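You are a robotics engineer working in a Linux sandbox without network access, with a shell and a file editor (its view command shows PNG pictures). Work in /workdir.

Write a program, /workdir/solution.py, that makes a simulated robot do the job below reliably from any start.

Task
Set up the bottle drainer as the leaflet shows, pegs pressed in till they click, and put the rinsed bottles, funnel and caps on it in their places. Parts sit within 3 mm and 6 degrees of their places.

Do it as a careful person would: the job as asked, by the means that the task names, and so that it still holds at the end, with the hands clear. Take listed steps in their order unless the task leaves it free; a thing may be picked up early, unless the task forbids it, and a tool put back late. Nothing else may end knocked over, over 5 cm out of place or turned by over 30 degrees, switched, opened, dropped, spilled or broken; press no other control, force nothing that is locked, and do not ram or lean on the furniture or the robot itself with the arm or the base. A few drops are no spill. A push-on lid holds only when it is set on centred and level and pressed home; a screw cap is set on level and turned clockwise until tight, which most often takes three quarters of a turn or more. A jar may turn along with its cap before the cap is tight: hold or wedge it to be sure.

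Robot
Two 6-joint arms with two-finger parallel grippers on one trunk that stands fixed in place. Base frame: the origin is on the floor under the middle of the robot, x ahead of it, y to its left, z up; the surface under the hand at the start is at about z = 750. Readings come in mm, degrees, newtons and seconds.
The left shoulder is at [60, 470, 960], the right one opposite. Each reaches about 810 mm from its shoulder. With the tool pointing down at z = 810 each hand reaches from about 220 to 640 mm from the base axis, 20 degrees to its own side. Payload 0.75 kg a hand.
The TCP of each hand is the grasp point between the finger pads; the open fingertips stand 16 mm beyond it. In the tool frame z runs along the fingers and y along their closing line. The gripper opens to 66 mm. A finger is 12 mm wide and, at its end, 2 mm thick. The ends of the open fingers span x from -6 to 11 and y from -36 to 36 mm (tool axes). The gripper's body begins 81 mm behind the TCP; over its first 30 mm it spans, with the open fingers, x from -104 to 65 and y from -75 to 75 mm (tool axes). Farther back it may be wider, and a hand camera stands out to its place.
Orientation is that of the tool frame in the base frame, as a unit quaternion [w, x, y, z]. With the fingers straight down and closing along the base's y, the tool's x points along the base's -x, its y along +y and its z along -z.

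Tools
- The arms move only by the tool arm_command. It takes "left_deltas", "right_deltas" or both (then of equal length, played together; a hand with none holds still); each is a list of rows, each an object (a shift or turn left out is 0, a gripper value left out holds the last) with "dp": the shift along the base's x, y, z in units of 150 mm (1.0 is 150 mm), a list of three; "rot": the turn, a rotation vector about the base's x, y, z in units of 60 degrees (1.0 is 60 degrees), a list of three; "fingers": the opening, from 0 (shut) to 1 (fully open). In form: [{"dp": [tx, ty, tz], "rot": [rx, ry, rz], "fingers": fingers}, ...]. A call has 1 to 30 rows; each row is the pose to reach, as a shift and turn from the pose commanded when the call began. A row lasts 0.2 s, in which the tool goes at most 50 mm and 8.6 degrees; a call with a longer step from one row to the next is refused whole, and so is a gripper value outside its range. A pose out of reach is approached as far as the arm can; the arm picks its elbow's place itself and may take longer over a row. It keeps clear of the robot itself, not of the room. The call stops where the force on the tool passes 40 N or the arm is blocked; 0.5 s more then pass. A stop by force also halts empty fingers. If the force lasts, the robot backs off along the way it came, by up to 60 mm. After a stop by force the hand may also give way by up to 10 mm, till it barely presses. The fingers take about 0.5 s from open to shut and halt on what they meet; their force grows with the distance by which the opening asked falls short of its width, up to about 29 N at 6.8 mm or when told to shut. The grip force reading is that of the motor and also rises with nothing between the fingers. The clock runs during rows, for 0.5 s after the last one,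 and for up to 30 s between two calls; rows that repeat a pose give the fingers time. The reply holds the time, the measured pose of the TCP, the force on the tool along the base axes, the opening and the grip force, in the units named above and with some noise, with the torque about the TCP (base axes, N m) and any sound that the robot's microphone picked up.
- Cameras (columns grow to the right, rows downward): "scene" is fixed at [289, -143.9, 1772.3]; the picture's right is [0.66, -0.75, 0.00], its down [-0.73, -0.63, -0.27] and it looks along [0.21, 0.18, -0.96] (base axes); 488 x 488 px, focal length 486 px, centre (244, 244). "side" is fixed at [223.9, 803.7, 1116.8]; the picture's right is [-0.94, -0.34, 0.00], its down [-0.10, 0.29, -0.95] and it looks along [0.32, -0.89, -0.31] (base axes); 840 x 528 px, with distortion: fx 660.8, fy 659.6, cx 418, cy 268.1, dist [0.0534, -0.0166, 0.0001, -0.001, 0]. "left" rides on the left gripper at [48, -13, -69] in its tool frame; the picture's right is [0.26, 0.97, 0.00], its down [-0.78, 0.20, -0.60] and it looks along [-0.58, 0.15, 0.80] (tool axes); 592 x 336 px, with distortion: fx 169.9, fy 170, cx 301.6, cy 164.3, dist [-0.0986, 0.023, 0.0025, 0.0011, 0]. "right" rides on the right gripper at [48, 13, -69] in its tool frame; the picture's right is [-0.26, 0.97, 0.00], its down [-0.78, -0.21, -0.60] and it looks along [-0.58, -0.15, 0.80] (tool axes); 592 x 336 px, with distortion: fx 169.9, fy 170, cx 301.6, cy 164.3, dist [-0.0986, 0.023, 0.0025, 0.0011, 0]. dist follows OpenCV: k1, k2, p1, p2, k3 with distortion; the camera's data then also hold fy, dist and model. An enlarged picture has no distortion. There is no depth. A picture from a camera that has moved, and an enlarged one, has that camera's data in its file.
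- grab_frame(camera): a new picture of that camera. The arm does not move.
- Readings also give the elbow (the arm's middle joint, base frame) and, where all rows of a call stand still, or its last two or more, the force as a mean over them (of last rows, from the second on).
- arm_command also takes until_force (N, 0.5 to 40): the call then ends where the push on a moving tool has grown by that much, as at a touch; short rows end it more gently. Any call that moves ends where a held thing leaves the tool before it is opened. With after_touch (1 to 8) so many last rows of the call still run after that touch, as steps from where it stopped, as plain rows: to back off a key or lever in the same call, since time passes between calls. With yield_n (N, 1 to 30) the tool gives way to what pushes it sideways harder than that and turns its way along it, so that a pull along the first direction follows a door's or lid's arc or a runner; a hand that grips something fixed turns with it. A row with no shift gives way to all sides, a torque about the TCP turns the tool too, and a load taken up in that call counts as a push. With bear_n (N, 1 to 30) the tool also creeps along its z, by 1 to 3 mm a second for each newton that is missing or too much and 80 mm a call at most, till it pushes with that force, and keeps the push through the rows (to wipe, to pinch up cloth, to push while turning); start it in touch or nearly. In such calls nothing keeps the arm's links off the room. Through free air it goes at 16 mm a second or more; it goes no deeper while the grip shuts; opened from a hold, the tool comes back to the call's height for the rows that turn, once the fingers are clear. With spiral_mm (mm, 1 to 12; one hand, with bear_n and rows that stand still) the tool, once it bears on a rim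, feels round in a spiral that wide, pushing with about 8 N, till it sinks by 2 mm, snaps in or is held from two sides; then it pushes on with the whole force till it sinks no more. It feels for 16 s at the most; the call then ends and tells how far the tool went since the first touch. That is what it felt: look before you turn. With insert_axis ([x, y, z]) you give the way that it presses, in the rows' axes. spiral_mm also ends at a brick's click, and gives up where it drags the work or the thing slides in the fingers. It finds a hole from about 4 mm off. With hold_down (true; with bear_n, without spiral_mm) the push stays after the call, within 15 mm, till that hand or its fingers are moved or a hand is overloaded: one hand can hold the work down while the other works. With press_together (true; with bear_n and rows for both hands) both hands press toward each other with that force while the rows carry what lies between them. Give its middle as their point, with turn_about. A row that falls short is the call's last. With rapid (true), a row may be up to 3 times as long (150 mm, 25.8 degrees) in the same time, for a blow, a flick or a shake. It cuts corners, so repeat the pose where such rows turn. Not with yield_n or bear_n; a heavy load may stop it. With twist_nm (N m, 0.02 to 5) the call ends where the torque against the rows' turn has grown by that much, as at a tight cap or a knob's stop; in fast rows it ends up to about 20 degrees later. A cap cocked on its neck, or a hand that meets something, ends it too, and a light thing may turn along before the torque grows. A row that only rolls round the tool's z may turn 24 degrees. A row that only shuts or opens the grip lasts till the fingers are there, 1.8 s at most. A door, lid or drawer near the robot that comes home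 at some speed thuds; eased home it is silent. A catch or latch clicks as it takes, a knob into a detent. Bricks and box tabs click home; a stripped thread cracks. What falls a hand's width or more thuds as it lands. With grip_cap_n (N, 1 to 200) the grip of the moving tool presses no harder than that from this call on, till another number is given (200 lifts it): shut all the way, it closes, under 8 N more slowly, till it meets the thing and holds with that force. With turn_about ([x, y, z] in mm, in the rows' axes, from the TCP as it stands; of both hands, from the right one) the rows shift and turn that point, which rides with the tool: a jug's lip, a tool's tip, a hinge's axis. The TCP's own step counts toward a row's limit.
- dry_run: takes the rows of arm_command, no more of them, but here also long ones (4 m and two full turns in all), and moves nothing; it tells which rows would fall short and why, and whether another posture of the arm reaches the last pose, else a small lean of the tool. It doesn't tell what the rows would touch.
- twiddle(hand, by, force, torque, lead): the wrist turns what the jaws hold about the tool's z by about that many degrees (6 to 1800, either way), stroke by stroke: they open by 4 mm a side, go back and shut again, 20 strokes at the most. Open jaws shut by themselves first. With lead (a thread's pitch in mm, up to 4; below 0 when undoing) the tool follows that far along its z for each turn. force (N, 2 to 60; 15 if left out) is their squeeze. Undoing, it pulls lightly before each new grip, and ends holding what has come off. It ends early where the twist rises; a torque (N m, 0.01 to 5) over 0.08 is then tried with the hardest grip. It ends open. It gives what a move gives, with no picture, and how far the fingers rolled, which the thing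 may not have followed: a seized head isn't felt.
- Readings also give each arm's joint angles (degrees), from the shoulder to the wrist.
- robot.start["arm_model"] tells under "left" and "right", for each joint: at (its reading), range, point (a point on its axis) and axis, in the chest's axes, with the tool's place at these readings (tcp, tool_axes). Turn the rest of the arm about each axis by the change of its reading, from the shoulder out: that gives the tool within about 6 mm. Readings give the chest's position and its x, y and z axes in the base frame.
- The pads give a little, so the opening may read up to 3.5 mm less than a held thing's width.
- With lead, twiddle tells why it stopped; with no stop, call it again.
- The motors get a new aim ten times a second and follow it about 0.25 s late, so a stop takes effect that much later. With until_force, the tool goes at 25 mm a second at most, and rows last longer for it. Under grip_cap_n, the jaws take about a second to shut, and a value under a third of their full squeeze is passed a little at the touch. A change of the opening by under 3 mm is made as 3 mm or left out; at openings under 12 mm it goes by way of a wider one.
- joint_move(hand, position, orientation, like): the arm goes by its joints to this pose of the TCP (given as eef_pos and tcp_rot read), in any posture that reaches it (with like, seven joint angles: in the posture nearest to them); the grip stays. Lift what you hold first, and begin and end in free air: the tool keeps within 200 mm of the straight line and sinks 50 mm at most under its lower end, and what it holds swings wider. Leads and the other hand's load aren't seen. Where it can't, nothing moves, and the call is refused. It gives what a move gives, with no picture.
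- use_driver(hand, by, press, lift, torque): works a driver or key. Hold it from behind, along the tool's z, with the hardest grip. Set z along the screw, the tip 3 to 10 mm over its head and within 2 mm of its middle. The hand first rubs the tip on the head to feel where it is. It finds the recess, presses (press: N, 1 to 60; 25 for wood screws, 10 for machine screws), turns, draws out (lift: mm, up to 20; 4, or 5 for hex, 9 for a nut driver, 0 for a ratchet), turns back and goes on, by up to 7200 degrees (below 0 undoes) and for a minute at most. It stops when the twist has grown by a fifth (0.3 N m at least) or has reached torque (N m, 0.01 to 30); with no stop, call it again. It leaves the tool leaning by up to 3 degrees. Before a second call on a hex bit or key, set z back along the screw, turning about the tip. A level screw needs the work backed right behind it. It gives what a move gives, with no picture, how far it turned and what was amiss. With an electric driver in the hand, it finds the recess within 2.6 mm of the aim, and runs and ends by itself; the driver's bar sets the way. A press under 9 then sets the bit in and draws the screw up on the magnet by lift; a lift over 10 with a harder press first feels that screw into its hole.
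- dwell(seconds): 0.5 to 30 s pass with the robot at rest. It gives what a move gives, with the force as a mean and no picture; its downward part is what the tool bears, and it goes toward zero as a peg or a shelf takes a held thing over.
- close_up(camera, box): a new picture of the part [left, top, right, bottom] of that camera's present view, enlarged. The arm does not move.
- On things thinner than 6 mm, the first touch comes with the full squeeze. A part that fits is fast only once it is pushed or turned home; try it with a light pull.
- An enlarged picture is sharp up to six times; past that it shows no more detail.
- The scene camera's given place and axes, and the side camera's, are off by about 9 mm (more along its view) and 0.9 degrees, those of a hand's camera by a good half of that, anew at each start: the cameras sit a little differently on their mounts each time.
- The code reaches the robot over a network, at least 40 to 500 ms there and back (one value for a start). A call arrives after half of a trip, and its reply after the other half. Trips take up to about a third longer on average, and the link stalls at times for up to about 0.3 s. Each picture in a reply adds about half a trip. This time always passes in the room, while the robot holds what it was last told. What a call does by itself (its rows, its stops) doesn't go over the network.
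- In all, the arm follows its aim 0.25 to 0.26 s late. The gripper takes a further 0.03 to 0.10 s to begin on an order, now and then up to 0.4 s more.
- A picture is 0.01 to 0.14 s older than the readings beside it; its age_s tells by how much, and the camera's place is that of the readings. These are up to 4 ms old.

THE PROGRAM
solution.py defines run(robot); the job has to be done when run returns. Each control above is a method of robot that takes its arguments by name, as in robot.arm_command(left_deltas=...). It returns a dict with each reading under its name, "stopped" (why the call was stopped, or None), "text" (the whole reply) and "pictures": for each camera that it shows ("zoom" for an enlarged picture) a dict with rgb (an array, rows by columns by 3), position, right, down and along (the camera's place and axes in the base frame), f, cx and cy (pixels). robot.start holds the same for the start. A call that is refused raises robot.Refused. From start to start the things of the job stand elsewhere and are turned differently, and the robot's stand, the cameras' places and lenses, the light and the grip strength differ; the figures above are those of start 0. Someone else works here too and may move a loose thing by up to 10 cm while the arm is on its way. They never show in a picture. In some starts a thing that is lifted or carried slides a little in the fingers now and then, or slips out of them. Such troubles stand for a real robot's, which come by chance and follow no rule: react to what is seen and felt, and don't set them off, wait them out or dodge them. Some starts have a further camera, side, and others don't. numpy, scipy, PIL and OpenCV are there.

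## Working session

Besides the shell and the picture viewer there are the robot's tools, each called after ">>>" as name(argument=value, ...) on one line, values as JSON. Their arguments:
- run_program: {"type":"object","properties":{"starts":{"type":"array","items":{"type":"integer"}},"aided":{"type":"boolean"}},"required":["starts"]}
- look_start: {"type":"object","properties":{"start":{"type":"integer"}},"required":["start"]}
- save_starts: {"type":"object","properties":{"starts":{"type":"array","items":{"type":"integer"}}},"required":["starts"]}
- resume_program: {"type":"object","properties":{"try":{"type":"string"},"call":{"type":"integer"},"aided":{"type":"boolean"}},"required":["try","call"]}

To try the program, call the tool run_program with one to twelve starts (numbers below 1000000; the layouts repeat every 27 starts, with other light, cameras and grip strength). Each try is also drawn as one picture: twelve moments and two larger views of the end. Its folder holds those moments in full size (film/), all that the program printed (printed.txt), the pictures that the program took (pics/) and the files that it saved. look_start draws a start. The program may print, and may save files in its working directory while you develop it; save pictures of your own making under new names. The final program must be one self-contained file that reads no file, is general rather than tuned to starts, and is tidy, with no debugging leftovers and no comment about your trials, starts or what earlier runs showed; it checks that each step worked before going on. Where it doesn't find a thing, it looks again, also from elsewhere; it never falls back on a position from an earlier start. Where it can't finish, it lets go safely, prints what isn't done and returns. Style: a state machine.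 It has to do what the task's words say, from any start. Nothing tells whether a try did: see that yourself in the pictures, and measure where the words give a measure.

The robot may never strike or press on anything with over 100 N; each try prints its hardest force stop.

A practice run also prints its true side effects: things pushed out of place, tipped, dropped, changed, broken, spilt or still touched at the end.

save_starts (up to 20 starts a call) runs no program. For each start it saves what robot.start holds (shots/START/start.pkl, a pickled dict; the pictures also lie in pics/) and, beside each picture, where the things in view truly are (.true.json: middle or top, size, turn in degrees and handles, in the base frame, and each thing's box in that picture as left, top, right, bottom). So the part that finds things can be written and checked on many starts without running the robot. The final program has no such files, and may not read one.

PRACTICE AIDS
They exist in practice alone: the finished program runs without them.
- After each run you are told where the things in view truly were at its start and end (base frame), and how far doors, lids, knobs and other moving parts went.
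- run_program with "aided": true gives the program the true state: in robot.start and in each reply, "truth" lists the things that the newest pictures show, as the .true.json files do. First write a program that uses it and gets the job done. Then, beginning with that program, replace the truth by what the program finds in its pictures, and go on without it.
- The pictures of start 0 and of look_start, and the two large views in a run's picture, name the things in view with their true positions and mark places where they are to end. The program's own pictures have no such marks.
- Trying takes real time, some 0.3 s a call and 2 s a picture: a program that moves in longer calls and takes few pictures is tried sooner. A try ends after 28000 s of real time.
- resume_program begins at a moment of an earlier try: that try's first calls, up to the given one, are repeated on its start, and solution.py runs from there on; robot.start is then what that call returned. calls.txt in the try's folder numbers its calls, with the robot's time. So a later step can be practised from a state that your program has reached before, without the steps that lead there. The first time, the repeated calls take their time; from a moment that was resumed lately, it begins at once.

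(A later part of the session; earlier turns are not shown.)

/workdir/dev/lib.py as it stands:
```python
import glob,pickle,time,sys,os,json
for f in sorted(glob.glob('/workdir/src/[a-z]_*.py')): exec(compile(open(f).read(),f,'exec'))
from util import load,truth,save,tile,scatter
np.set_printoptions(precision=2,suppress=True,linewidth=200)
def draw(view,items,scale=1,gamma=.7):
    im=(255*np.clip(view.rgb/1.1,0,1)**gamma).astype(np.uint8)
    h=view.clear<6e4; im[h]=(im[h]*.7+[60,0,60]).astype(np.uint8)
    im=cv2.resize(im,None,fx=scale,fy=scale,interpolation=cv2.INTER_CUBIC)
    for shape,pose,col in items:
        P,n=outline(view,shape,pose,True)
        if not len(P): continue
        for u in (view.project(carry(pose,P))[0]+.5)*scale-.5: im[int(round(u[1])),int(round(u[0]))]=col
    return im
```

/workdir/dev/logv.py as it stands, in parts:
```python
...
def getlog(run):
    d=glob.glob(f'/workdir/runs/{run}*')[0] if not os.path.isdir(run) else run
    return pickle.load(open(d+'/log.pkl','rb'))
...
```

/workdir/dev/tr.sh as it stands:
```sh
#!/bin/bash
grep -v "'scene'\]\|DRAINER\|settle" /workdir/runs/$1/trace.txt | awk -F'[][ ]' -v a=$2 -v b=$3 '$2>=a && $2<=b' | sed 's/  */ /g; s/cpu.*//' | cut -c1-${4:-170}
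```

```bash
cd /workdir/dev; export OMP_NUM_THREADS=1 OPENBLAS_NUM_THREADS=1; ./tr.sh 024_start83 392 436 190; python pegs.py 024 | tail -5
```

```text
[392 722] fit#277 SMALL_BOTTLE purple ['scene', 'left', 'right'] sup 0.93/286 [ 0.4 -0.5 0.1 -0.7 -0.5 0.2]
[392 722] measure slide 1.4 offset [ 0.7 -1.1 3.3] top [-0.2 -0. ] turn [-0.7 -0.6 0.1]
[392 722] == let_go purple bottle right h70 tilt57 head10 roll0 
[394 728] == check purple bottle 
[397 728] fit#281 SMALL_BOTTLE purple ['scene', 'left', 'right'] sup 0.91/477 [-2. 0.9 0.3 -0.1 0.6 -0.3]
[397 728] seated purple bottle sup 0.91/477 [-1.7 -0.3 0.3 -0.1 0.6 -0.1]
[397 728] seat [-1.71 -0.27 0.28 -0.07 0.62 -0.13] miss [1.76 0.64]
[397 728] == fetch orange bottle 
[397 728] plan cost 16.5 left h59 tilt65 head-174 roll180 
[400 737] fit#282 SMALL_BOTTLE orange ['left'] sup 1.00/164 [ 0.1 -0.4 0.1 0.1 0.1 0.2]
[401 740] steer left err [-0.43 -0.62 0.6 0.11 0.19 -0.08]
[402 742] steer left err [-6.75 1.26 12.86 0.26 0.32 -0.09]
[403 743] steer left err [-2.9 1.82 12.59 0.21 -0.16 0.47]
[403 743] TROUBLE fetch orange bottle the fingers do not get round the orange bottle
[403 743] == recover orange bottle 
[407 747] == survey orange bottle 
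[414 758] found orange bottle[292 344 770] yellow bottle[287 418 770] cap 1[ 280 -196 763] cap 2[ 273 -341 763] cap 3[ 282 -148 763] cap 4[ 277 -244 763] cap 5[ 275 -292 763]
[414 758] == fetch orange bottle 
[414 758] plan cost 16.4 left h59 tilt65 head-174 roll180 
[416 767] fit#333 SMALL_BOTTLE orange ['left'] sup 0.99/167 [ 0.2 -0.3 0.1 0.1 0. 0.2]
[417 770] steer left err [-9.15 2.51 8.25 0.1 1.52 0.52]
[418 772] steer left err [-12.22 5.41 11.35 0.48 2.34 1.19]
[419 775] steer left err [-7.22 3.74 11.22 0.05 1.75 1.38]
[419 775] TROUBLE fetch orange bottle the fingers do not get round the orange bottle
[419 775] == recover orange bottle 
[423 778] == survey orange bottle 
[429 783] found orange bottle[292 344 770] yellow bottle[287 418 770] cap 1[ 280 -196 763] cap 2[ 277 -244 763] cap 3[ 275 -292 763] cap 4[ 282 -148 763] cap 5[ 273 -341 763]
[429 783] == fetch orange bottle 
[429 783] plan cost 17.3 left h59 tilt65 head-174 roll180 
[431 792] fit#384 SMALL_BOTTLE orange ['left'] sup 1.00/168 [ 0.1 -0.3 0.1 0.1 0.1 0.2]
[432 795] steer left err [-13.28 -0.47 13.08 0.02 1.97 0.42]
[433 798] steer left err [-11.56 4.53 10.98 0.1 2.44 1.26]
[434 800] steer left err [-7.9 2.18 10.24 0.02 2. 1.52]
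[434 800] TROUBLE fetch orange bottle the fingers do not get round the orange bottle
[434 800] == recover orange bottle 
024_start83 229 r right short  548 [-0.2  0.5 27.6] [ 1.8  0.1 22.7] way [-1.   1.   1.  -0.8  0.2  1. ] [-0.4  1.   0.3 -1.  -1.   1. ] dq [ 0.07  0.49  0.29 -0.84 -0.91  1.15]
ok 72 [605.62  -0.04   0.02  28.3    0.73   0.18  17.93  -0.49  -0.15] [63.3   0.35  0.41  1.09  0.76  0.67  1.02  0.72  0.65] way [ 0.04  0.92  0.19 -0.21 -0.57  0.25]
fail 2 [604.51   0.02   0.12  28.1    1.85   0.96  22.72   0.     0.  ] [56.59  0.17  0.42  0.48  0.06  0.85  0.04  0.    0.  ] way [-0.92  1.    1.   -0.78 -0.28  1.  ]
ok near 33 [548.72  -0.11  -0.06  28.06   0.54   0.06  17.66  -0.24  -0.19] [37.73  0.35  0.43  1.02  0.74  0.67  0.84  0.69  0.69] way [ 0.09  1.    0.19 -0.19 -0.68  0.22]
ok far 39 [653.76   0.01   0.1   28.5    0.89   0.29  18.15  -0.71  -0.11] [33.69  0.34  0.38  1.1   0.74  0.65  1.09  0.66  0.6 ] way [-0.01  0.85  0.2  -0.23 -0.48  0.28]
```

```bash
cd /workdir/dev; ./tr.sh 024_start103 350 390 190 | cut -c1-190; ./tr.sh 024_start88 145 165 190 | grep -v fit#
```

```text
[350 474] steer left err [ 1.18 1.08 -0.02 -0.09 -0.19 0.05]
[351 474] gripped left 16.6 N 33.1
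[352 476] == relay funnel left h60 tilt50 head-75 roll0 
[355 488] steer left err [-0.39 1.32 0.43 0.16 0.6 0.07]
[357 490] == fetch funnel 
[357 490] plan cost 2.0 right h60 tilt50 head165 roll0 
[360 501] fit#653 FUNNEL red ['right'] sup 0.85/184 [ 1.1 0.1 0.1 0. -0.5 -0. ]
[360 501] fit#654 FUNNEL red ['right'] sup 0.86/184 [ 1.2 -0. 0.2 0.1 -0.4 -0. ]
[360 501] fit#655 FUNNEL red ['right'] sup 0.84/184 [ 1.2 -0. 0.1 0. -0.4 -0. ]
[360 501] fit#656 FUNNEL red ['right'] sup 0.84/184 [ 1.2 5.9 0.2 0. -0.4 -0. ]
[360 501] fit#657 FUNNEL red ['right'] sup 0.85/184 [ 1.2 -6. 0.1 0.1 -0.4 -0. ]
[360 501] fit#658 FUNNEL red ['right'] sup 0.84/184 [ 7.2 -0. 0.2 0.1 -0.4 -0. ]
[360 501] fit#659 FUNNEL red ['right'] sup 0.84/184 [ 7.2 5.9 0.2 0.1 -0.4 -0. ]
[360 501] fit#660 FUNNEL red ['right'] sup 0.85/184 [ 7.1 -5.9 0.1 0.1 -0.4 -0. ]
[360 501] fit#661 FUNNEL red ['right'] sup 0.84/184 [-4.8 -0.1 0.2 0.1 -0.4 -0. ]
[360 501] fit#662 FUNNEL red ['right'] sup 0.86/184 [-4.7 5.8 0.2 0. -0.4 -0. ]
[360 501] fit#663 FUNNEL red ['right'] sup 0.85/184 [-4.8 -6. 0.1 0. -0.4 -0. ]
[360 501] fit#664 FUNNEL red ['right'] sup 0.84/183 [ 1.2 0.1 0.2 -0.8 -0.8 0. ]
[361 502] steer right err [ 0.45 -0.53 -0.62 -0.27 0.27 0.07]
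[362 504] steer right err [ 1.45 1.61 1.1 0.5 -0.48 0.03]
[363 505] gripped right 17.0 N 33.1
[364 507] == align funnel right h61 tilt50 head165 roll0 
[365 512] reply: stopped in row 20 (right hand): the held thing left the tool; the commanded pose is now the measured one
[367 514] TROUBLE align funnel the right arm was stopped: stopped in row 20 (right hand): the held thing left the tool; the commanded pose is now the measured one
[367 514] == recover funnel right h61 tilt50 head-0 roll0 
[368 515] gripped right 0.0 N 24.6
[372 518] == survey funnel 
[378 522] found funnel? green bottle[605 227 771] pink bottle[608 303 771] purple bottle[448 157 770] orange bottle[450 232 770] yellow bottle[452 307 770] cap 1[ 399 -253 763] cap 2[ 409 -3
[378 522] == seek funnel 
[382 537] fit#856 FUNNEL red ['right'] sup 0.33/131 [ 0.2 3.8 0. 0. 0. -0. ]
[382 537] fit#857 FUNNEL red ['right'] sup 0.24/129 [-2.8 0.4 -0. -0. 0. 0. ]
[382 537] fit#858 FUNNEL red ['right'] sup 0.37/111 [ 1.5 -3.7 0. -0.1 0. 0. ]
[382 537] fit#859 FUNNEL red ['right'] sup 0.28/147 [ 2.9 3.2 0. 1.2 1.2 -5.1]
[382 537] fit#860 FUNNEL red ['right'] sup 0.44/130 [-6.8 -2.6 0. 0.6 0.9 -3.2]
[382 537] fit#861 FUNNEL red ['right'] sup 0.52/175 [-7.1 0.5 -0. -0.2 -0.2 -0.7]
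[382 537] fit#862 FUNNEL red ['right'] sup 0.30/172 [ 2. -4.5 0. -0.2 0.3 1.1]
[382 537] fit#863 FUNNEL red ['right'] sup 0.52/177 [ 2.6 0.5 -0. -1. 1. 4.5]
[382 537] fit#864 FUNNEL red ['right'] sup 0.27/153 [ 1.4 2.9 0. -1.1 -0.9 4.4]
[382 537] fit#865 FUNNEL red ['right'] sup 0.40/166 [-5. -0.7 0. 1.4 -0.1 4.3]
[382 537] fit#866 FUNNEL red ['right'] sup 0.51/159 [-8.7 3.9 0. 0.5 -1.7 -5.6]
[382 537] fit#867 FUNNEL red ['right'] sup 0.37/173 [-2.3 -4.5 0.1 -0.9 -0.5 -3.2]
[382 537] fit#868 FUNNEL red ['right'] sup 0.50/178 [ 1.5 -1.5 0. 1.1 -0.8 -4.2]
[382 537] fit#869 FUNNEL red ['right'] sup 0.55/132 [ -8.5 -3.3 0. 1.6 3.2 -11.1]
[382 537] fit#870 FUNNEL red ['right'] sup 0.52/173 [-7.9 4.2 0.1 5.1 -0.4 16.1]
[387 546] fit#871 FUNNEL red ['left'] sup 0.39/136 [-2.7 -2.7 -0.1 -0.1 0. 0. ]
[387 546] fit#872 FUNNEL red ['left'] sup 0.37/128 [-3.7 7.2 0. -0.2 0.1 0. ]
[387 546] fit#873 FUNNEL red ['left'] sup 0.57/125 [ 3.8 -3.5 -0. 0.1 -0.1 0. ]
[387 546] fit#874 FUNNEL red ['left'] sup 0.49/180 [ 1.6 1.6 0. 1.3 -0.4 4.3]
[387 546] fit#875 FUNNEL red ['left'] sup 0.33/182 [ 4.7 -0.7 0. -0.4 0.4 1.6]
[387 546] fit#876 FUNNEL red ['left'] sup 0.50/162 [-5.9 5.4 0.2 0.5 -0.9 -3.1]
[387 546] fit#877 FUNNEL red ['left'] sup 0.44/168 [ 6.6 3.3 -0. 1. 1. -4.4]
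[387 546] fit#878 FUNNEL red ['left'] sup 0.51/170 [-6. -1.5 0. -0.7 -1.1 4. ]
[387 546] fit#879 FUNNEL red ['left'] sup 0.47/163 [-5.2 3.6 0.1 -0.6 1.4 4.7]
[387 546] fit#880 FUNNEL red ['left'] sup 0.35/182 [ 4.8 -4. 0. 2. -1.8 -8.3]
[387 546] fit#881 FUNNEL red ['left'] sup 0.49/167 [ 1.1 2.5 0. -1.4 -1.1 5.4]
[387 546] fit#882 FUNNEL red ['left'] sup 0.27/181 [ 1.8 7. 0.1 -0.7 0.1 -2. ]
[387 546] fit#883 FUNNEL red ['left'] sup 0.51/171 [-3.9 0.1 -0. 0.4 1.5 -4.8]
[387 546] fit#884 FUNNEL red ['left'] sup 0.31/181 [-4.1 -2.1 0.1 2.9 -0.4 9. ]
[387 546] fit#885 FUNNEL red ['left'] sup 0.52/181 [ 3. -0.6 0. -1.9 -0. -5.9]
[387 546] TROUBLE seek funnel the funnel is not to be seen
[387 546] == recover funnel 
[389 546] == survey funnel 
[147 295] steer right err [-0.25 -0.44 -0.02 -0.02 -0.11 -0.18]
[148 298] steer right err [ 1.97 1.08 2.08 0.3 -0.32 0.13]
[149 299] gripped right 12.7 N 22.3
[150 301] reply: stopped in row 4 (right hand): the held thing left the tool; the commanded pose is now the measured one
[152 304] TROUBLE fetch cap rail the right arm was stopped: stopped in row 4 (right hand): the held thing left the tool; the commanded pose is now the measured one
[152 304] == recover cap rail right h29 tilt35 head0 roll0 
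[153 305] gripped right 0.0 N 17.2
[157 308] == survey cap rail 
[164 319] found cap rail[ 352 -252 768] funnel[469 245 787] green bottle[462 319 771] pink bottle[462 394 771] purple bottle[307 244 770] orange bottle[307 319 770] yellow bottle[307 394 770
[164 319] == fetch cap rail 
[164 319] plan cost 0.4 right h26 tilt35 head0 roll0 
```

View /workdir/runs/024_start103/film.png

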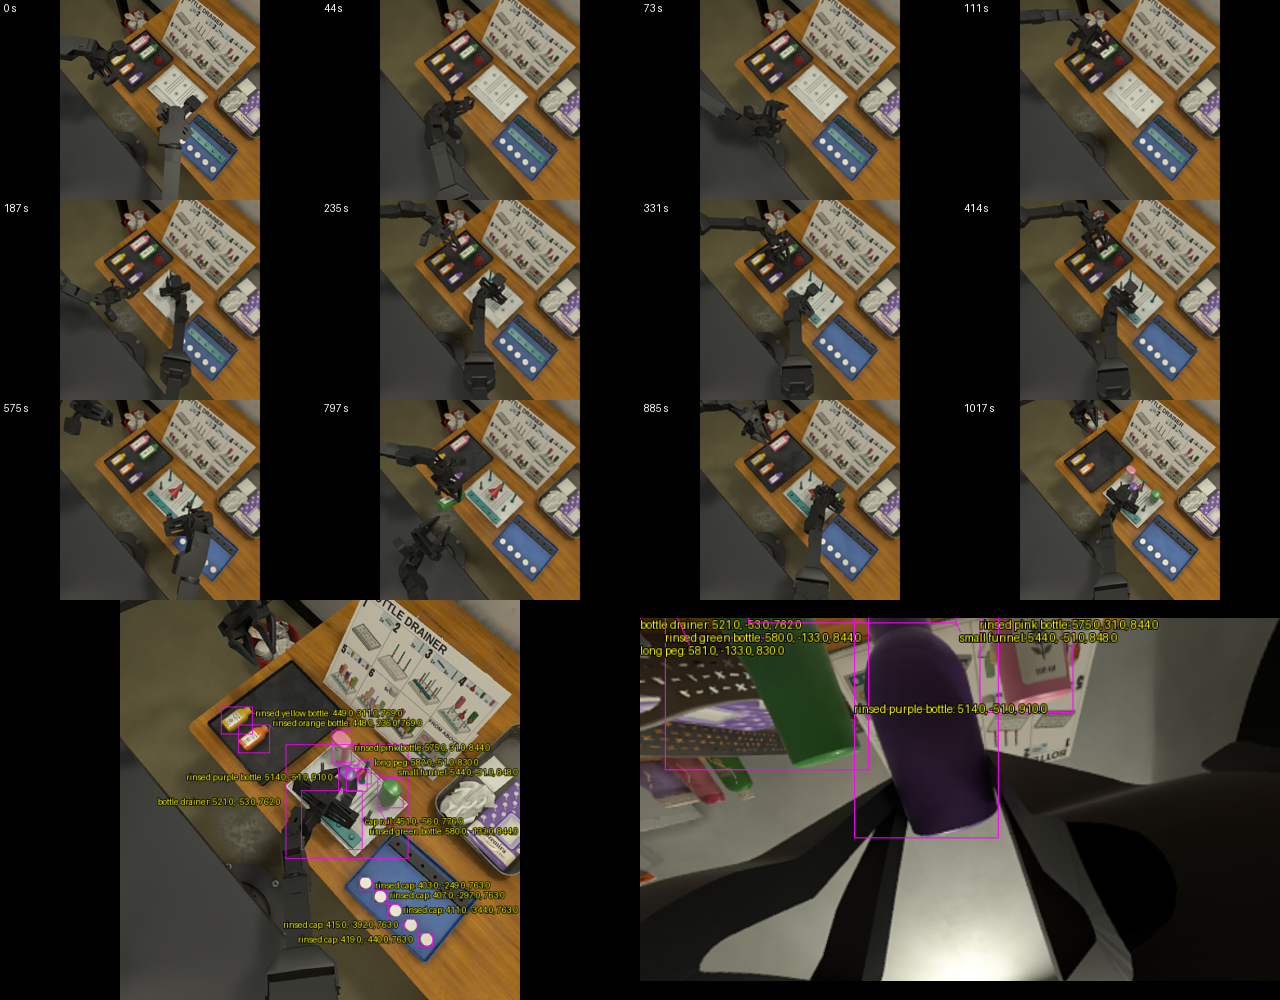

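```bash
cd /workdir/dev; cat > q83.py <<'E'
from logv import *
L=getlog('024_start83')
for c in L['calls']:
    if 398<=c['n']<=404 or 415<=c['n']<=419: print(c['n'],c['h'],c['who'],'q',c['q'].round(1),'aim',c['aim'].round(1),'F',c['F'])
print([(i,v['n'],v['camera']) for i,v in enumerate(L['views']) if 398<=v['n']<=420])
L=getlog('024_start103')
print([(i,v['n'],v['camera']) for i,v in enumerate(L['views']) if 364<=v['n']<=390])
for c in L['calls']:
    if 363<=c['n']<=369: print(c['n'],c['h'],c['who'],'q',c['q'].round(1),'aim',c['aim'].round(1),'F',c['F'],len(c['path']))
for v in L['views']:
    if 364<=v['n']<=390: print(v['n'],[t for t in v['truth'] if 'funnel' in t['name']])
E
python q83.py
```

```text
399 left settle q [ -45.6   -6.5  160.3   70.3   14.1 -115.1] aim [ -45.5   -6.5  160.    71.4   14.  -116.1] F [-7.2, 4.6, 0.6]
401 left follow q [ -44.7   -1.6  159.7   86.1   13.  -130.6] aim [ -44.4   -1.4  159.4   89.1   13.  -133.6] F [-6.8, 4.4, 2.2]
402 left follow q [ -43.2    3.9  158.9  105.4   13.  -149.1] aim [ -41.9    8.9  157.7  123.    14.9 -166.2] F [-6.8, 5.3, 4.5]
403 left follow q [ -42.7    4.4  158.6  107.2   13.4 -150.9] aim [ -41.4    9.4  157.3  123.5   15.4 -166.7] F [-6.3, 4.7, 4.2]
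404 left open q [ -42.7    4.4  158.5  107.3   13.4 -150.9] aim [ -41.4    9.4  157.3  123.5   15.4 -166.7] F [-5.4, 4.4, 3.9]
415 left settle q [ -47.3  -11.4  160.5   55.    17.1 -100.6] aim [ -45.6   -6.5  160.    71.4   14.1 -116.2] F [-7.3, 4.4, 0.9]
417 left follow q [ -45.3   -5.5  160.3   68.7   13.6 -114.2] aim [ -43.5   -0.3  159.3   89.5   12.1 -134. ] F [-6.5, 3.5, 1.1]
418 left follow q [ -42.7    3.4  159.    96.8   11.7 -141.3] aim [ -40.7   10.4  157.3  123.2   13.7 -166.5] F [-6.2, 5.2, 2.6]
419 left follow q [ -42.1    4.   158.5  100.6   11.8 -144.9] aim [ -40.4   10.9  156.8  123.7   14.2 -167. ] F [-5.1, 5.6, 2.5]
[(164, 400, 'left'), (165, 406, 'scene'), (166, 407, 'scene'), (167, 410, 'scene'), (168, 411, 'scene'), (169, 412, 'scene'), (170, 413, 'scene'), (171, 414, 'scene'), (172, 416, 'left')]
[(132, 371, 'scene'), (133, 372, 'scene'), (134, 374, 'scene'), (135, 375, 'scene'), (136, 376, 'scene'), (137, 377, 'scene'), (138, 378, 'scene'), (139, 380, 'right'), (140, 382, 'right'), (141, 385, 'left'), (142, 387, 'left'), (143, 388, 'scene'), (144, 389, 'scene')]
363 right close q [  42.5   52.8   67.5   57.3   61.6 -110.1] aim [  42.6   52.2   67.4   57.6   61.6 -110.1] F [-7.3, -6.7, 5.1] 1
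364 right follow q [  42.6   49.8   67.5   56.2   63.3 -107.6] aim [  42.6   46.6   67.3   56.4   63.5 -107.2] F [3.3, 3.9, -6.5] 4
368 right close q [ 48.2  32.4  54.6 -29.4  55.1  37.9] aim [ 48.2  30.9  54.2 -29.8  54.9  38.2] F [-2.2, -0.7, -1.1] 1
369 right open q [ 48.2  32.4  54.6 -29.2  55.2  37.8] aim [ 48.2  30.9  54.2 -29.8  54.9  38.2] F [-6.6, -6.7, -5.7] 2
371 [{'name': 'small funnel', 'centre': [542.0, -52.0, 851.0], 'size': [57.0, 57.0, 66.0], 'yaw': 160.0, 'tilt': 74, 'foot_top_z': [812.0, 890.0]}]
372 [{'name': 'small funnel', 'centre': [542.0, -52.0, 851.0], 'size': [57.0, 57.0, 66.0], 'yaw': 160.0, 'tilt': 74, 'foot_top_z': [812.0, 890.0]}]
374 [{'name': 'small funnel', 'centre': [542.0, -52.0, 851.0], 'size': [57.0, 57.0, 66.0], 'yaw': 160.0, 'tilt': 74, 'foot_top_z': [812.0, 890.0]}]
375 [{'name': 'small funnel', 'centre': [542.0, -52.0, 851.0], 'size': [57.0, 57.0, 66.0], 'yaw': 160.0, 'tilt': 74, 'foot_top_z': [812.0, 890.0]}]
376 [{'name': 'small funnel', 'centre': [542.0, -52.0, 851.0], 'size': [57.0, 57.0, 66.0], 'yaw': 160.0, 'tilt': 74, 'foot_top_z': [812.0, 890.0]}]
377 [{'name': 'small funnel', 'centre': [542.0, -52.0, 851.0], 'size': [57.0, 57.0, 66.0], 'yaw': 160.0, 'tilt': 74, 'foot_top_z': [812.0, 890.0]}]
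378 [{'name': 'small funnel', 'centre': [542.0, -52.0, 851.0], 'size': [57.0, 57.0, 66.0], 'yaw': 160.0, 'tilt': 74, 'foot_top_z': [812.0, 890.0]}]
380 [{'name': 'small funnel', 'centre': [542.0, -52.0, 851.0], 'size': [57.0, 57.0, 66.0], 'yaw': 160.0, 'tilt': 74, 'foot_top_z': [812.0, 890.0]}]
382 [{'name': 'small funnel', 'centre': [542.0, -52.0, 851.0], 'size': [57.0, 57.0, 66.0], 'yaw': 160.0, 'tilt': 74, 'foot_top_z': [812.0, 890.0]}]
385 [{'name': 'small funnel', 'centre': [542.0, -52.0, 851.0], 'size': [57.0, 57.0, 66.0], 'yaw': 160.0, 'tilt': 74, 'foot_top_z': [812.0, 890.0]}]
387 [{'name': 'small funnel', 'centre': [542.0, -52.0, 851.0], 'size': [57.0, 57.0, 66.0], 'yaw': 160.0, 'tilt': 74, 'foot_top_z': [812.0, 890.0]}]
388 [{'name': 'small funnel', 'centre': [542.0, -52.0, 851.0], 'size': [57.0, 57.0, 66.0], 'yaw': 160.0, 'tilt': 74, 'foot_top_z': [812.0, 890.0]}]
389 [{'name': 'small funnel', 'centre': [542.0, -52.0, 851.0], 'size': [57.0, 57.0, 66.0], 'yaw': 160.0, 'tilt': 74, 'foot_top_z': [812.0, 890.0]}]
```

```bash
cd /workdir; cat src/c_vision.py; sed -n '1,209p' src/b_shapes.py
```

```text
# ---------------------------------------------------------------- seeing

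def camera_pose(picture):
    pose = shift(picture['position'])
    pose[:3, :3] = Rotation.from_matrix(np.transpose([picture[k] for k in ('right', 'down', 'along')])).as_matrix()
    return pose


def lens(picture):
    return np.array([[picture['f'], 0, picture['cx'] - .5],
                     [0, picture.get('fy', picture['f']), picture['cy'] - .5], [0, 0, 1]])


class View:
    """A white-balanced picture without distortion, and where it was taken from.

    clear is the depth up to which nothing is in the way of each pixel. doubt tells how far the view may show a
    thing from where other views have it, in mm and degrees.
    """
    doubt = 0.0, 0.0

    def __init__(self, picture, pose, white):
        self.lens, self.pose, rgb = lens(picture), pose, picture['rgb']
        if 'dist' in picture:
            rgb = cv2.undistort(rgb, self.lens, np.array(picture['dist'], float))
        self.raw = rgb
        self.rgb = (rgb / np.asarray(white)).astype(np.float32)
        self.size = np.array(rgb.shape[1::-1])
        self.clear = np.full(rgb.shape[:2], np.inf, np.float32)

    def project(self, points):
        """Pixels and depths of points in the world."""
        local = (points - at(self.pose)) @ self.pose[:3, :3]
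        depth = np.maximum(local[..., Z], 1e-3)
        return (local @ self.lens.T)[..., :2] / depth[..., None], depth

    def back(self, pixels, height):
        """Where the rays through some pixels meet a level plane."""
        rays = np.c_[pixels, np.ones(len(pixels))] @ (self.pose[:3, :3] @ inv(self.lens)).T
        return at(self.pose) + rays * ((height - self.pose[2, 3]) / rays[:, Z])[:, None]

    def sample(self, pixels, image=None):
        pixels = np.clip(pixels, -1e4, 1e4).astype(np.float32)
        return cv2.remap(self.rgb if image is None else image, pixels[..., 0], pixels[..., 1], cv2.INTER_LINEAR)

    def paint(self, mask, corners):
        pixels, depth = self.project(corners)
        if (depth > 12).sum() > 2:
            hull = cv2.convexHull(np.round(pixels[depth > 12] * 16).astype(np.int32))
            cv2.fillConvexPoly(mask, hull, 1, shift=4)

    def silhouette(self, shape, pose):
        mask = np.zeros(self.clear.shape, np.uint8)
        for piece in shape.pieces:
            self.paint(mask, carry(pose, piece.corners))
        return mask

    def masked(self, cover, margin):
        view = copy.copy(self)
        view.clear = np.where(cv2.dilate(cover, np.ones((margin, margin))), 0, self.clear)
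        return view

    def hide_balls(self, balls):
        pixels, depth = self.project(balls[:, :3])
        for k in np.argsort(balls[:, 3] - depth):
            (column, row), far, radius = pixels[k], depth[k], balls[k, 3]
            if far > 2 * radius + 12 and max(abs(column), abs(row)) < 1e4:
                size = int(self.lens[0, 0] * radius / far) + 1
                cv2.circle(self.clear, (int(column), int(row)), size, far - radius - 3, -1)

    def shows(self, pixels, depth):
        inside = (pixels > 4).all(-1) & (pixels < self.size - 5).all(-1) & (depth > 20)
        column, row = np.clip(pixels, 0, self.size - 1).astype(int).T
        return inside & (depth < self.clear[row, column])


def around(shape, pose, margin):
    """Points that enclose a thing."""
    box = grid(*np.transpose([shape.corners.min(0), shape.corners.max(0)]))
    return (carry(pose, box)[:, None] + margin * np.r_[np.eye(3), -np.eye(3)]).reshape(-1, 3)


def outline(view, shape, pose, with_marks, floor=0.0):
    """Points on a thing's visible contour above a floor (in its own frame), and their normals in the picture."""
    points, ahead, hulls = [], [], []
    for piece in shape.pieces:
        pixels, depth = view.project(carry(pose, piece.corners))
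        pixels, corners = pixels[depth > 12].astype(np.float32), piece.corners[depth > 12]
        if len(corners) < 3:
            continue
        order = cv2.convexHull(pixels, clockwise=False, returnPoints=False)[:, 0]
        loop = corners[np.r_[order, order[0]]]
        length = np.r_[0, np.cumsum(norm(np.diff(loop, axis=0)))]
        along = np.arange(.5, length[-1] - .5, max(1.5, length[-1] / 160))
        points.append(np.transpose([np.interp(along, length, c) for c in loop.T]))
        ahead.append(np.transpose([np.interp(along + .5, length, c) - np.interp(along - .5, length, c)
                                   for c in loop.T]))
    if not points:
        return np.zeros((0, 3)), np.zeros((0, 2))
    points, ahead = np.concatenate(points), np.concatenate(ahead)
    contour = len(points)
    if with_marks and shape.marks is not None:
        eye = at(inv(pose) @ view.pose) - shape.marks[:, :3]
        facing = (eye * shape.marks[:, 3:]).sum(1) > .1 * norm(eye)
        marks = shape.marks[(eye[:, Z] > 0) & (facing | (shape is DRAINER))]
        points, ahead = np.r_[points, marks[:, :3]], np.r_[ahead, np.cross(marks[:, 3:], [0, 0, 1])]
    pixels, depth = view.project(carry(pose, points))
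    tangent = view.project(carry(pose, points + .3 * ahead))[0] - pixels
    normals = tangent[:, ::-1] * [1, -1] / np.maximum(norm(tangent), 1e-9)[:, None]
    covered = view.sample((pixels + 2 * normals)[None], view.silhouette(shape, pose))[0] > 0
    covered[contour:] = False
    keep = view.shows(pixels, depth) & ~covered & (carry(pose, points)[:, Z] > floor)
    return points[keep], normals[keep]


def find_edges(view, pixels, normals, reach, colour, lenience):
    """Looks along each normal for the edge of a colour: its offset in pixels, how sure it is, and the colour inside.

    lenience is what an edge of another colour counts, as at a label, a highlight or a shadow.
    """
    steps = np.arange(-24, 25)
    step = np.maximum(reach / 19, .3)
    lines = pixels[:, None] + (step[:, None] * steps)[..., None] * normals[:, None]
    along = (normals[:, ::-1] * [1, -1] * (.7 + 2 * step[:, None]))[:, None]
    rgb = sum(view.sample(lines + way * along) for way in (-1, 0, 1)) / 3
    alike = cv2.blur(likeness(rgb, colour), (5, 1))
    smooth = cv2.GaussianBlur(rgb, (5, 1), 1.1)
    middle = np.arange(5, 44)
    inner, outer = smooth[:, middle - 2], smooth[:, middle + 2]
    contrast = norm(inner - outer)
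    peak = np.zeros(contrast.shape, bool)
    peak[:, 1:-1] = (contrast[:, 1:-1] >= contrast[:, :-2]) & (contrast[:, 1:-1] > contrast[:, 2:])
    if colour == 'white':
        peak &= inner.min(-1) > outer.min(-1) - .12
    offsets = step[:, None] * steps[middle]
    inside, outside = alike[:, middle - 4], alike[:, middle + 4]
    score = peak * contrast / (contrast + .1) * (inside + lenience[:, None] * (1 - inside)) * (1 - .55 * outside)
    best = np.clip((score * np.exp(-.7 * (offsets / np.maximum(reach, 1.5)[:, None]) ** 2)).argmax(1), 1, 37)
    rows = np.arange(len(best))
    before, top, after = (contrast[rows, best + k] for k in (-1, 0, 1))
    fine = np.clip((before - after) / (2 * (before - 2 * top + after) - 1e-9), -.5, .5)
    return offsets[rows, best] + fine * step, score[rows, best], alike[:, 6]


Edges = namedtuple('Edges', 'view share points normals found sure scale inside')


class Fit:
    """Moves a thing's model till its contour lies on the edges in some views.

    spread tells how far the guess may be off along and about the axes of the frame `about`. Each view may have the
    thing a little elsewhere, most of all along its line of sight. pose is what they agree on and last what the last
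    view makes of it. support is the share of the visible contour that was found, in which long straight stretches
    count less; it is nil where the contour does not hold the thing's colour.
    """

    def __init__(self, views, shape, colour, guess, spread, about=None, reach=6.0, squeeze=np.eye(4), floor=0.0):
        middle = carry(guess, [shape.middle])[0]
        about = shift(middle) if about is None else about
        self.shape, self.colour, self.floor = shape, colour, floor
        self.place = lambda step: about @ twist(step) @ inv(about) @ guess @ squeeze
        shares = np.zeros((len(views), 6, len(views) + 1, 7))
        for k, view in enumerate(views):
            shares[k, :, 0, :6] = np.diag(spread)
            shares[k, :, k + 1, :6] = np.diag(np.repeat(view.doubt, 3))
            shares[k, :3, k + 1, 6] = shape.size_doubt * (middle - at(view.pose)) @ about[:3, :3]
        shares = shares.reshape(len(views), 6, -1)
        self.step, reaches = np.zeros(shares.shape[-1]), [reach]
        while reaches[-1] > 1.3:
            reaches.append(reaches[-1] * .6)
        for reach in [reach] + reaches + reaches[-1:]:
            edges = list(filter(None, (self.edges(view, share, reach) for view, share in zip(views, shares))))
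            for _ in range(4):
                hits = self.improve(edges)
        self.seen, self.support = len(hits), 0.0
        if edges:
            weights = np.concatenate([(np.abs(edge.normals @ edge.normals.T) > .9).sum(1) ** -.5 for edge in edges])
            filled = np.concatenate([edge.inside for edge in edges]).mean()
            self.support = np.average(hits, weights=weights) * ramp(filled, .15, .35)
        self.doubts = shares[0] @ inv(self.information) @ shares[0].T
        poses = self.place([spread * self.step[:6], shares[-1, :, :-1] @ self.step[:-1]]) @ inv(squeeze)
        self.pose, self.last = poses @ spin(Z, -yaw(inv(guess) @ poses[0]) * shape.round)

    def edges(self, view, share, reach):
        pose, near = self.place(share @ self.step), reach < 3
        points, normals = outline(view, self.shape, pose, near, self.floor)
        keep = near | ~self.shape.labelled(points)
        points, normals = points[keep], normals[keep]
        if not len(points):
            return None
        pixels, depth = view.project(carry(pose, points))
        reach = reach * view.lens[0, 0] / depth
        lenience = np.where(self.shape.labelled(points), 1, .3 * near)
        offsets, sure, inside = find_edges(view, pixels, normals, reach, self.colour, lenience)
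        found = pixels + offsets[:, None] * normals
        return Edges(view, share, points, normals, found, sure, np.maximum(reach / 3, .5), inside)

    def improve(self, edges):
        """One step toward the edges; tells which points of the contour lie on one."""
        hits, self.information, pull = [], np.eye(len(self.step)), self.step.copy()
        for view, share, points, normals, found, sure, scale, _ in edges:
            poses = self.place(share @ self.step + np.r_[np.zeros((1, 6)), .01 * np.eye(6)])
            misses = ((view.project(carry(poses, points))[0] - found) * normals).sum(-1)
            slope = share.T @ (misses[1:] - misses[0]) / .01
            weight = ramp(sure, .1, .5) / (1 + (misses[0] / scale) ** 2) / (scale + .5) ** 2
            self.information += (slope * weight) @ slope.T
            pull += (slope * weight) @ misses[0]
            hits += list((sure > .15) & (np.abs(misses[0]) < 1.5 * scale + .3))
        self.step = self.step - np.linalg.solve(self.information, pull)
        return hits


def best_of(fits, merit, enough):
    """The best of some fits, which are made only till one is beyond doubt."""
    best = next(fits)
    while merit(best) < enough and (fit := next(fits, None)):
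        best = max(best, fit, key=merit)
    return best


def spot(view, shape, colour, attitudes, middle, half, count=1):
    """Template search on a level plane: the best resting poses of a thing within a rectangle."""
    pitch = max(1.0, shape.top / 60, np.ptp(shape.corners[:, Y]) / 90)
    margin = norm(shape.corners - shape.middle).max() * 1.2 + 10
    found, alike = [], likeness(view.rgb, colour) * np.isinf(view.clear)
    for attitude in attitudes:
        centre = carry(attitude, [shape.middle])[0]
        pose = shift(middle[X] - centre[X], middle[Y] - centre[Y], 0) @ attitude

        def plan(reach):
            xs, ys = (pitch * np.arange(-int(r / pitch), int(r / pitch) + 1) for r in reach)
            points = grid(middle[X] + xs, middle[Y] + ys, [centre[Z]])
            return view.project(points)[0].reshape(len(xs), len(ys), 2)
        inside = view.sample(plan([margin, margin]), view.silhouette(shape, pose).astype(np.float32))
        band = cv2.dilate(inside, np.ones((9, 9))) - inside
        template = inside / max(inside.sum(), 1) - .7 * band / max(band.sum(), 1)
        scores = cv2.matchTemplate(view.sample(plan(np.add(half, margin)), alike), template, cv2.TM_CCORR)
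        for _ in range(count):
            cell = np.array(np.unravel_index(scores.argmax(), scores.shape))
            offset = (cell - (np.array(scores.shape) - 1) / 2) * pitch
            found.append((float(scores.max()), shift(*offset, 0) @ pose))
            cv2.circle(scores, (int(cell[1]), int(cell[0])), int(22 / pitch), -1, -1)
    return sorted(found, key=lambda hit: -hit[0])


def whiteness(view, deck):
    """A camera's colour of white, from the deck."""
    points = carry(deck, grid(np.arange(-90, 90, 3), np.arange(-120, 120, 3), [0]))
    pixels, depth = view.project(points)
    rgb = view.sample(pixels[view.shows(pixels, depth)][None], view.raw)[0].astype(float)
    bright = np.percentile(rgb[:, 1], 70)
    plain = rgb[(rgb.max(1) < 250) & (rgb.min(1) > .65 * rgb.max(1)) & (rgb[:, 1] > .55 * bright)]
    return bright * (np.median(plain / plain[:, 1:2], 0) if len(plain) > 30 else np.array([1, 1, .9]))


# ---------------------------------------------------------------- the things

TABLE, DECK, TRAY = 750.0, 770.5, 754.0
HUES = {'teal': (180, 16, .2), 'green': (108, 30, .17), 'orange': (21.5, 7, .36), 'pink': (347, 15, .2),
        'purple': (277, 28, .15), 'yellow': (46.5, 8, .46), 'red': (7, 12, .3), 'blue': (220, 14, .2)}


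def likeness(rgb, colour):
    """How well white-balanced pixels match a colour, from 0 to 1."""
    hue, strength, value = np.moveaxis(cv2.cvtColor(rgb, cv2.COLOR_RGB2HSV), -1, 0)
    if colour == 'white':
        return ramp(strength, .34, .22) * ramp(value, .42, .56)
    if colour == 'pale':
        return ramp(strength, .45, .3) * (.6 * ramp(value, .16, .28) + .4 * ramp(value, .5, .8))
    if colour == 'grey':
        return ramp(strength, .36, .2) * ramp(value, .1, .18) * ramp(value, .82, .68)
    if colour == 'black':
        return ramp(strength, .42, .3) * ramp(value, .55, .42)
    middle, width, pale = HUES[colour]
    off = np.abs((hue - middle + 180) % 360 - 180)
    return ramp(off, 1.3 * width, .7 * width) * ramp(strength, pale - .06, pale + .06) * ramp(value, .1, .18)


class Solid:
    """A box whose upright edges are rounded, as an obstacle."""

    def __init__(self, pose, half, radius=0.0):
        self.pose, self.half, self.radius = pose, np.array(half, float), radius

    def placed(self, pose):
        return Solid(pose @ self.pose, self.half, self.radius)

    def distance(self, points):
        over = np.abs((points - at(self.pose)) @ self.pose[:3, :3]) - self.half
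        x, y, z = over[..., X] + self.radius, over[..., Y] + self.radius, over[..., Z]
        side = np.hypot(np.maximum(x, 0), np.maximum(y, 0)) + np.minimum(np.maximum(x, y), 0) - self.radius
        return np.hypot(np.maximum(side, 0), np.maximum(z, 0)) + np.minimum(np.maximum(side, z), 0)


def block(xs, ys, zs):
    limits = np.array([xs, ys, zs], float)
    return Solid(shift(limits.mean(1)), (limits[:, 1] - limits[:, 0]) / 2)


def open_box(x, y, wall, low, floor, rim):
    solids = [block((-x, x), (-y, y), (low, floor))]
    for way in (1, -1):
        solids.append(block(sorted((way * x, way * (x - wall))), (-y, y), (low, rim)))
        solids.append(block((-x, x), sorted((way * y, way * (y - wall))), (low, rim)))
    return solids


class Piece:
    """A convex body, given by cross-sections (height, half depth, half width, squareness)."""

    def __init__(self, sections, y=0.0):
        angle = np.radians(np.arange(0, 360, 7.5))
        circle = np.c_[np.cos(angle), np.sin(angle)]
        rings = [np.c_[circle / np.linalg.norm(circle, power, axis=1)[:, None] * [a, b] + [0, y], z + 0 * angle]
                 for z, a, b, power in sections]
        self.corners = np.concatenate(rings)
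        self.solids, self.balls = [], []
        for low, high in zip(sections, sections[1:]):
            cuts = np.linspace(low, high, 2 + int(abs(high[2] - low[2]) // 7))
            for (z0, a0, b0, _), (z1, a1, b1, power) in zip(cuts, cuts[1:]):
                a, b = max(a0, a1), max(b0, b1)
                self.solids.append(Solid(shift(0, y, (z0 + z1) / 2), (a, b, (z1 - z0) / 2), a * min(1, 2.2 / power)))
        heights, depths, widths = np.array(sections, float).T[:3]
        for z in np.linspace(heights[0], heights[-1], 2 + int(np.ptp(heights) // 7)):
            a, b = np.interp(z, heights, depths), np.interp(z, heights, widths)
            size = min(a, 4.0)
            count = 1 if b < 6 else int(b // 2) + 4
            turn = np.arange(count) * 2 * np.pi / count
            size = a if count == 1 else size
            height = np.clip(z, heights[0] + size, max(heights[-1] - size, heights[0] + size))
            self.balls += [((a - size) * np.cos(t), y + (b - size) * np.sin(t), height, size) for t in turn]


class Slab:
    """A box. Unless it is whole, it is recognised by its top face."""

    def __init__(self, half_x, half_y, low, high, whole=False):
        xs, ys = np.linspace(-half_x, half_x, 9), np.linspace(-half_y, half_y, 13)
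        zs = [low, high] if whole else [high]
        self.corners = np.r_[grid(xs, ys[[0, -1]], zs), grid(xs[[0, -1]], ys, zs)]
        self.solids = [block((-half_x, half_x), (-half_y, half_y), (low, high))]
        self.balls = grid([5 - half_x, half_x - 5], np.linspace(5 - half_y, half_y - 5, 21), [low + 5], [5])


def turned(*profile, y=0.0):
    return Piece([(z, radius, radius, 2) for z, radius in profile], y)


class Shape:
    """A thing's form. Its z points up when it is in its place; turns are those that leave it the same.

    marks are level edges within its contour: points, and directions from the light side to the dark one.
    """

    def __init__(self, kind, pieces, turns, width=0.0, marks=None):
        self.kind, self.pieces, self.width, self.marks = kind, pieces, width, marks
        self.size_doubt = {'bottle': .015, 'cap': .015, 'funnel': .01, 'peg': .01, 'rail': .005}.get(kind, 0)
        self.turns = spin(Z, np.arange(turns) * 360.0 / turns)
        self.round, self.soft = turns > 2, kind in ('bottle', 'cap')
        self.solids = [solid for piece in pieces for solid in piece.solids]
        self.balls = np.concatenate([piece.balls for piece in pieces])
        self.corners = np.concatenate([piece.corners for piece in pieces])
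        self.top = self.corners[:, Z].max()
        self.middle = (self.corners.min(0) + self.corners.max(0)) / 2

    def apart(self, first, second):
        """How far the thing's surface moves at most from one pose to another."""
        return norm(carry(first, self.corners) - carry(second, self.corners)).max()

    def labelled(self, points):
        """Which of some points on the surface a label may cover."""
        return ((self.kind == 'bottle') & (points[:, Z] > 32) & (points[:, Z] < self.top - 9)
                & (np.abs(points[:, Y]) < .4 * self.width))


def ring_marks(centre, radius, way, count=16):
    out = spin(Z, np.arange(count) * 360 / count)[:, :3, X]
    return np.c_[centre + radius * out, way * out]


def peg(length):
    return Shape('peg', [turned((-12, 2.8), (-10, 3.9), (0, 3.9)), turned((0, 8), (3, 8), (6.5, 4.6)),
                         turned((6, 4.6), (length - 4.5, 4.6), (length, 2.7))], 24, 9)


def bottle(length, depth, width):
    a, b = depth / 2, width / 2
    body = Piece([(12.4, 11.5, 11.5, 2), (18.7, a - 1, b - 3.6, 2.3), (27, a, b, 2.7),
                  (length - 2, a, b, 2.7), (length, a - 2, b - 2, 2.7)])
    return Shape('bottle', [turned((0, 11.5), (13, 11.5)), body], 2, width)


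def deck_marks():
    """The edges of the print on the deck."""
    rings = [ring_marks(hole, radius, way) for hole in HOLES for radius, way in ((10.2, -1), (8, 1), (4.4, -1))]
    lines = [grid(np.linspace(-32, 80, 10), [y - 2 * way], [0], [0], [way], [0])
             for y in np.outer([1, -1], [27.8, 41, 54.2]).ravel() for way in (1, -1)]
    return np.concatenate(rings + lines)


def rail_marks():
    """The long edges of the rail's top."""
    return np.concatenate([grid([16.8 * way], np.arange(-105, 106, 5), [RAIL_HEIGHT], [way], [0], [0])
                           for way in (1, -1)])


HOLES = grid([58, -8], [82, 0, -82], [0])
STUDS = [88.0, 44.0, 0.0, -44.0, -88.0]
TROUGH_X, TROUGH_DEPTH, RAIL_HEIGHT = -70.0, 8.0, 16.0
DRAINER = Shape('drainer', [Slab(98.2, 128.2, 0, 5)], 1, 11, deck_marks())
LONG_PEG, SHORT_PEG = peg(132), peg(96)
BIG_BOTTLE, SMALL_BOTTLE = bottle(121, 34.4, 48), bottle(85, 31.4, 40)
FUNNEL = Shape('funnel', [turned((0, 28.5), (6, 28.5), (38, 9)), turned((37, 9), (66, 9))], 24, 18)
CAP = Shape('cap', [turned((0, 14.7), (16.5, 14.7), (18, 13.3))], 24, 29.5, ring_marks([0, 0, 18], 13.3, 1, 56))
RAIL = Shape('rail', [Slab(16.8, 109.8, 0, RAIL_HEIGHT, whole=True)]
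             + [turned((16, 7), (26, 7), (29, 5), y=y) for y in STUDS], 2, 14, rail_marks())
HOLDER = Shape('holder', [Slab(13, 118, -16, 0)], 2)
PARTS_TRAY = Shape('tray', [Slab(104, 131, -12, 0)], 2)
BOTTLE_TRAY = Shape('tray', [Slab(154, 123, -12, 0)], 2)
TRAY_RIM, HOLDER_TOP, MOUTH_HEIGHT = 766.0, 770.0, 14.0


class Thing:
    """A part of the job.

    place is where it belongs on the deck, on top of base, and seat where it was put there. While it is loose,
    pose is where it lies, and slot a peg's spot along the holder.
    """

    def __init__(self, name, shape, colour, place, base=None):
        self.name, self.shape, self.colour, self.place, self.base = name, shape, colour, place, base
        self.pose = self.seat = self.slot = None
        self.done, self.clicked, self.tries = False, False, 0

    def miss(self):
        """How far the seat is from the place, in mm and in degrees."""
        off = inv(self.place) @ self.seat
        ends = np.outer([0, self.shape.top], [0, 0, 1])
        turn = np.degrees(np.arccos(min(off[Z, Z], 1)))
        if not self.shape.round:
            turn = norm(untwist(off @ self.shape.turns)[:, 3:]).min()
        return norm(carry(off, ends) - ends).max(), turn

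    def within(self, limits):
        return bool(np.less(self.miss(), limits).all())


def leaflet():
    """The parts in the order of the leaflet."""
    sides = 'left', 'middle', 'right'
    back = [Thing(f'{side} long peg', LONG_PEG, 'teal', shift(hole)) for side, hole in zip(sides, HOLES[:3])]
    front = [Thing(f'{side} short peg', SHORT_PEG, 'grey', shift(hole)) for side, hole in zip(sides, HOLES[3:])]
    for k, thing in enumerate(back + front):
        thing.slot = 100.0 - 40 * k
    rail = Thing('cap rail', RAIL, 'teal', shift(TROUGH_X, 0, -TROUGH_DEPTH))
    things = back + [rail] + front + [Thing('funnel', FUNNEL, 'red', back[1].place, back[1])]
    for colour, shape, base in (('green', BIG_BOTTLE, back[2]), ('pink', BIG_BOTTLE, back[0]),
                                ('purple', SMALL_BOTTLE, front[1]), ('orange', SMALL_BOTTLE, front[0]),
                                ('yellow', SMALL_BOTTLE, front[2])):
        things.append(Thing(f'{colour} bottle', shape, colour, base.place @ shift(0, 0, MOUTH_HEIGHT), base))
    return things + [Thing(f'cap {k + 1}', CAP, 'pale', rail.place @ shift(0, y, RAIL_HEIGHT), rail)
                     for k, y in enumerate(STUDS)]
```

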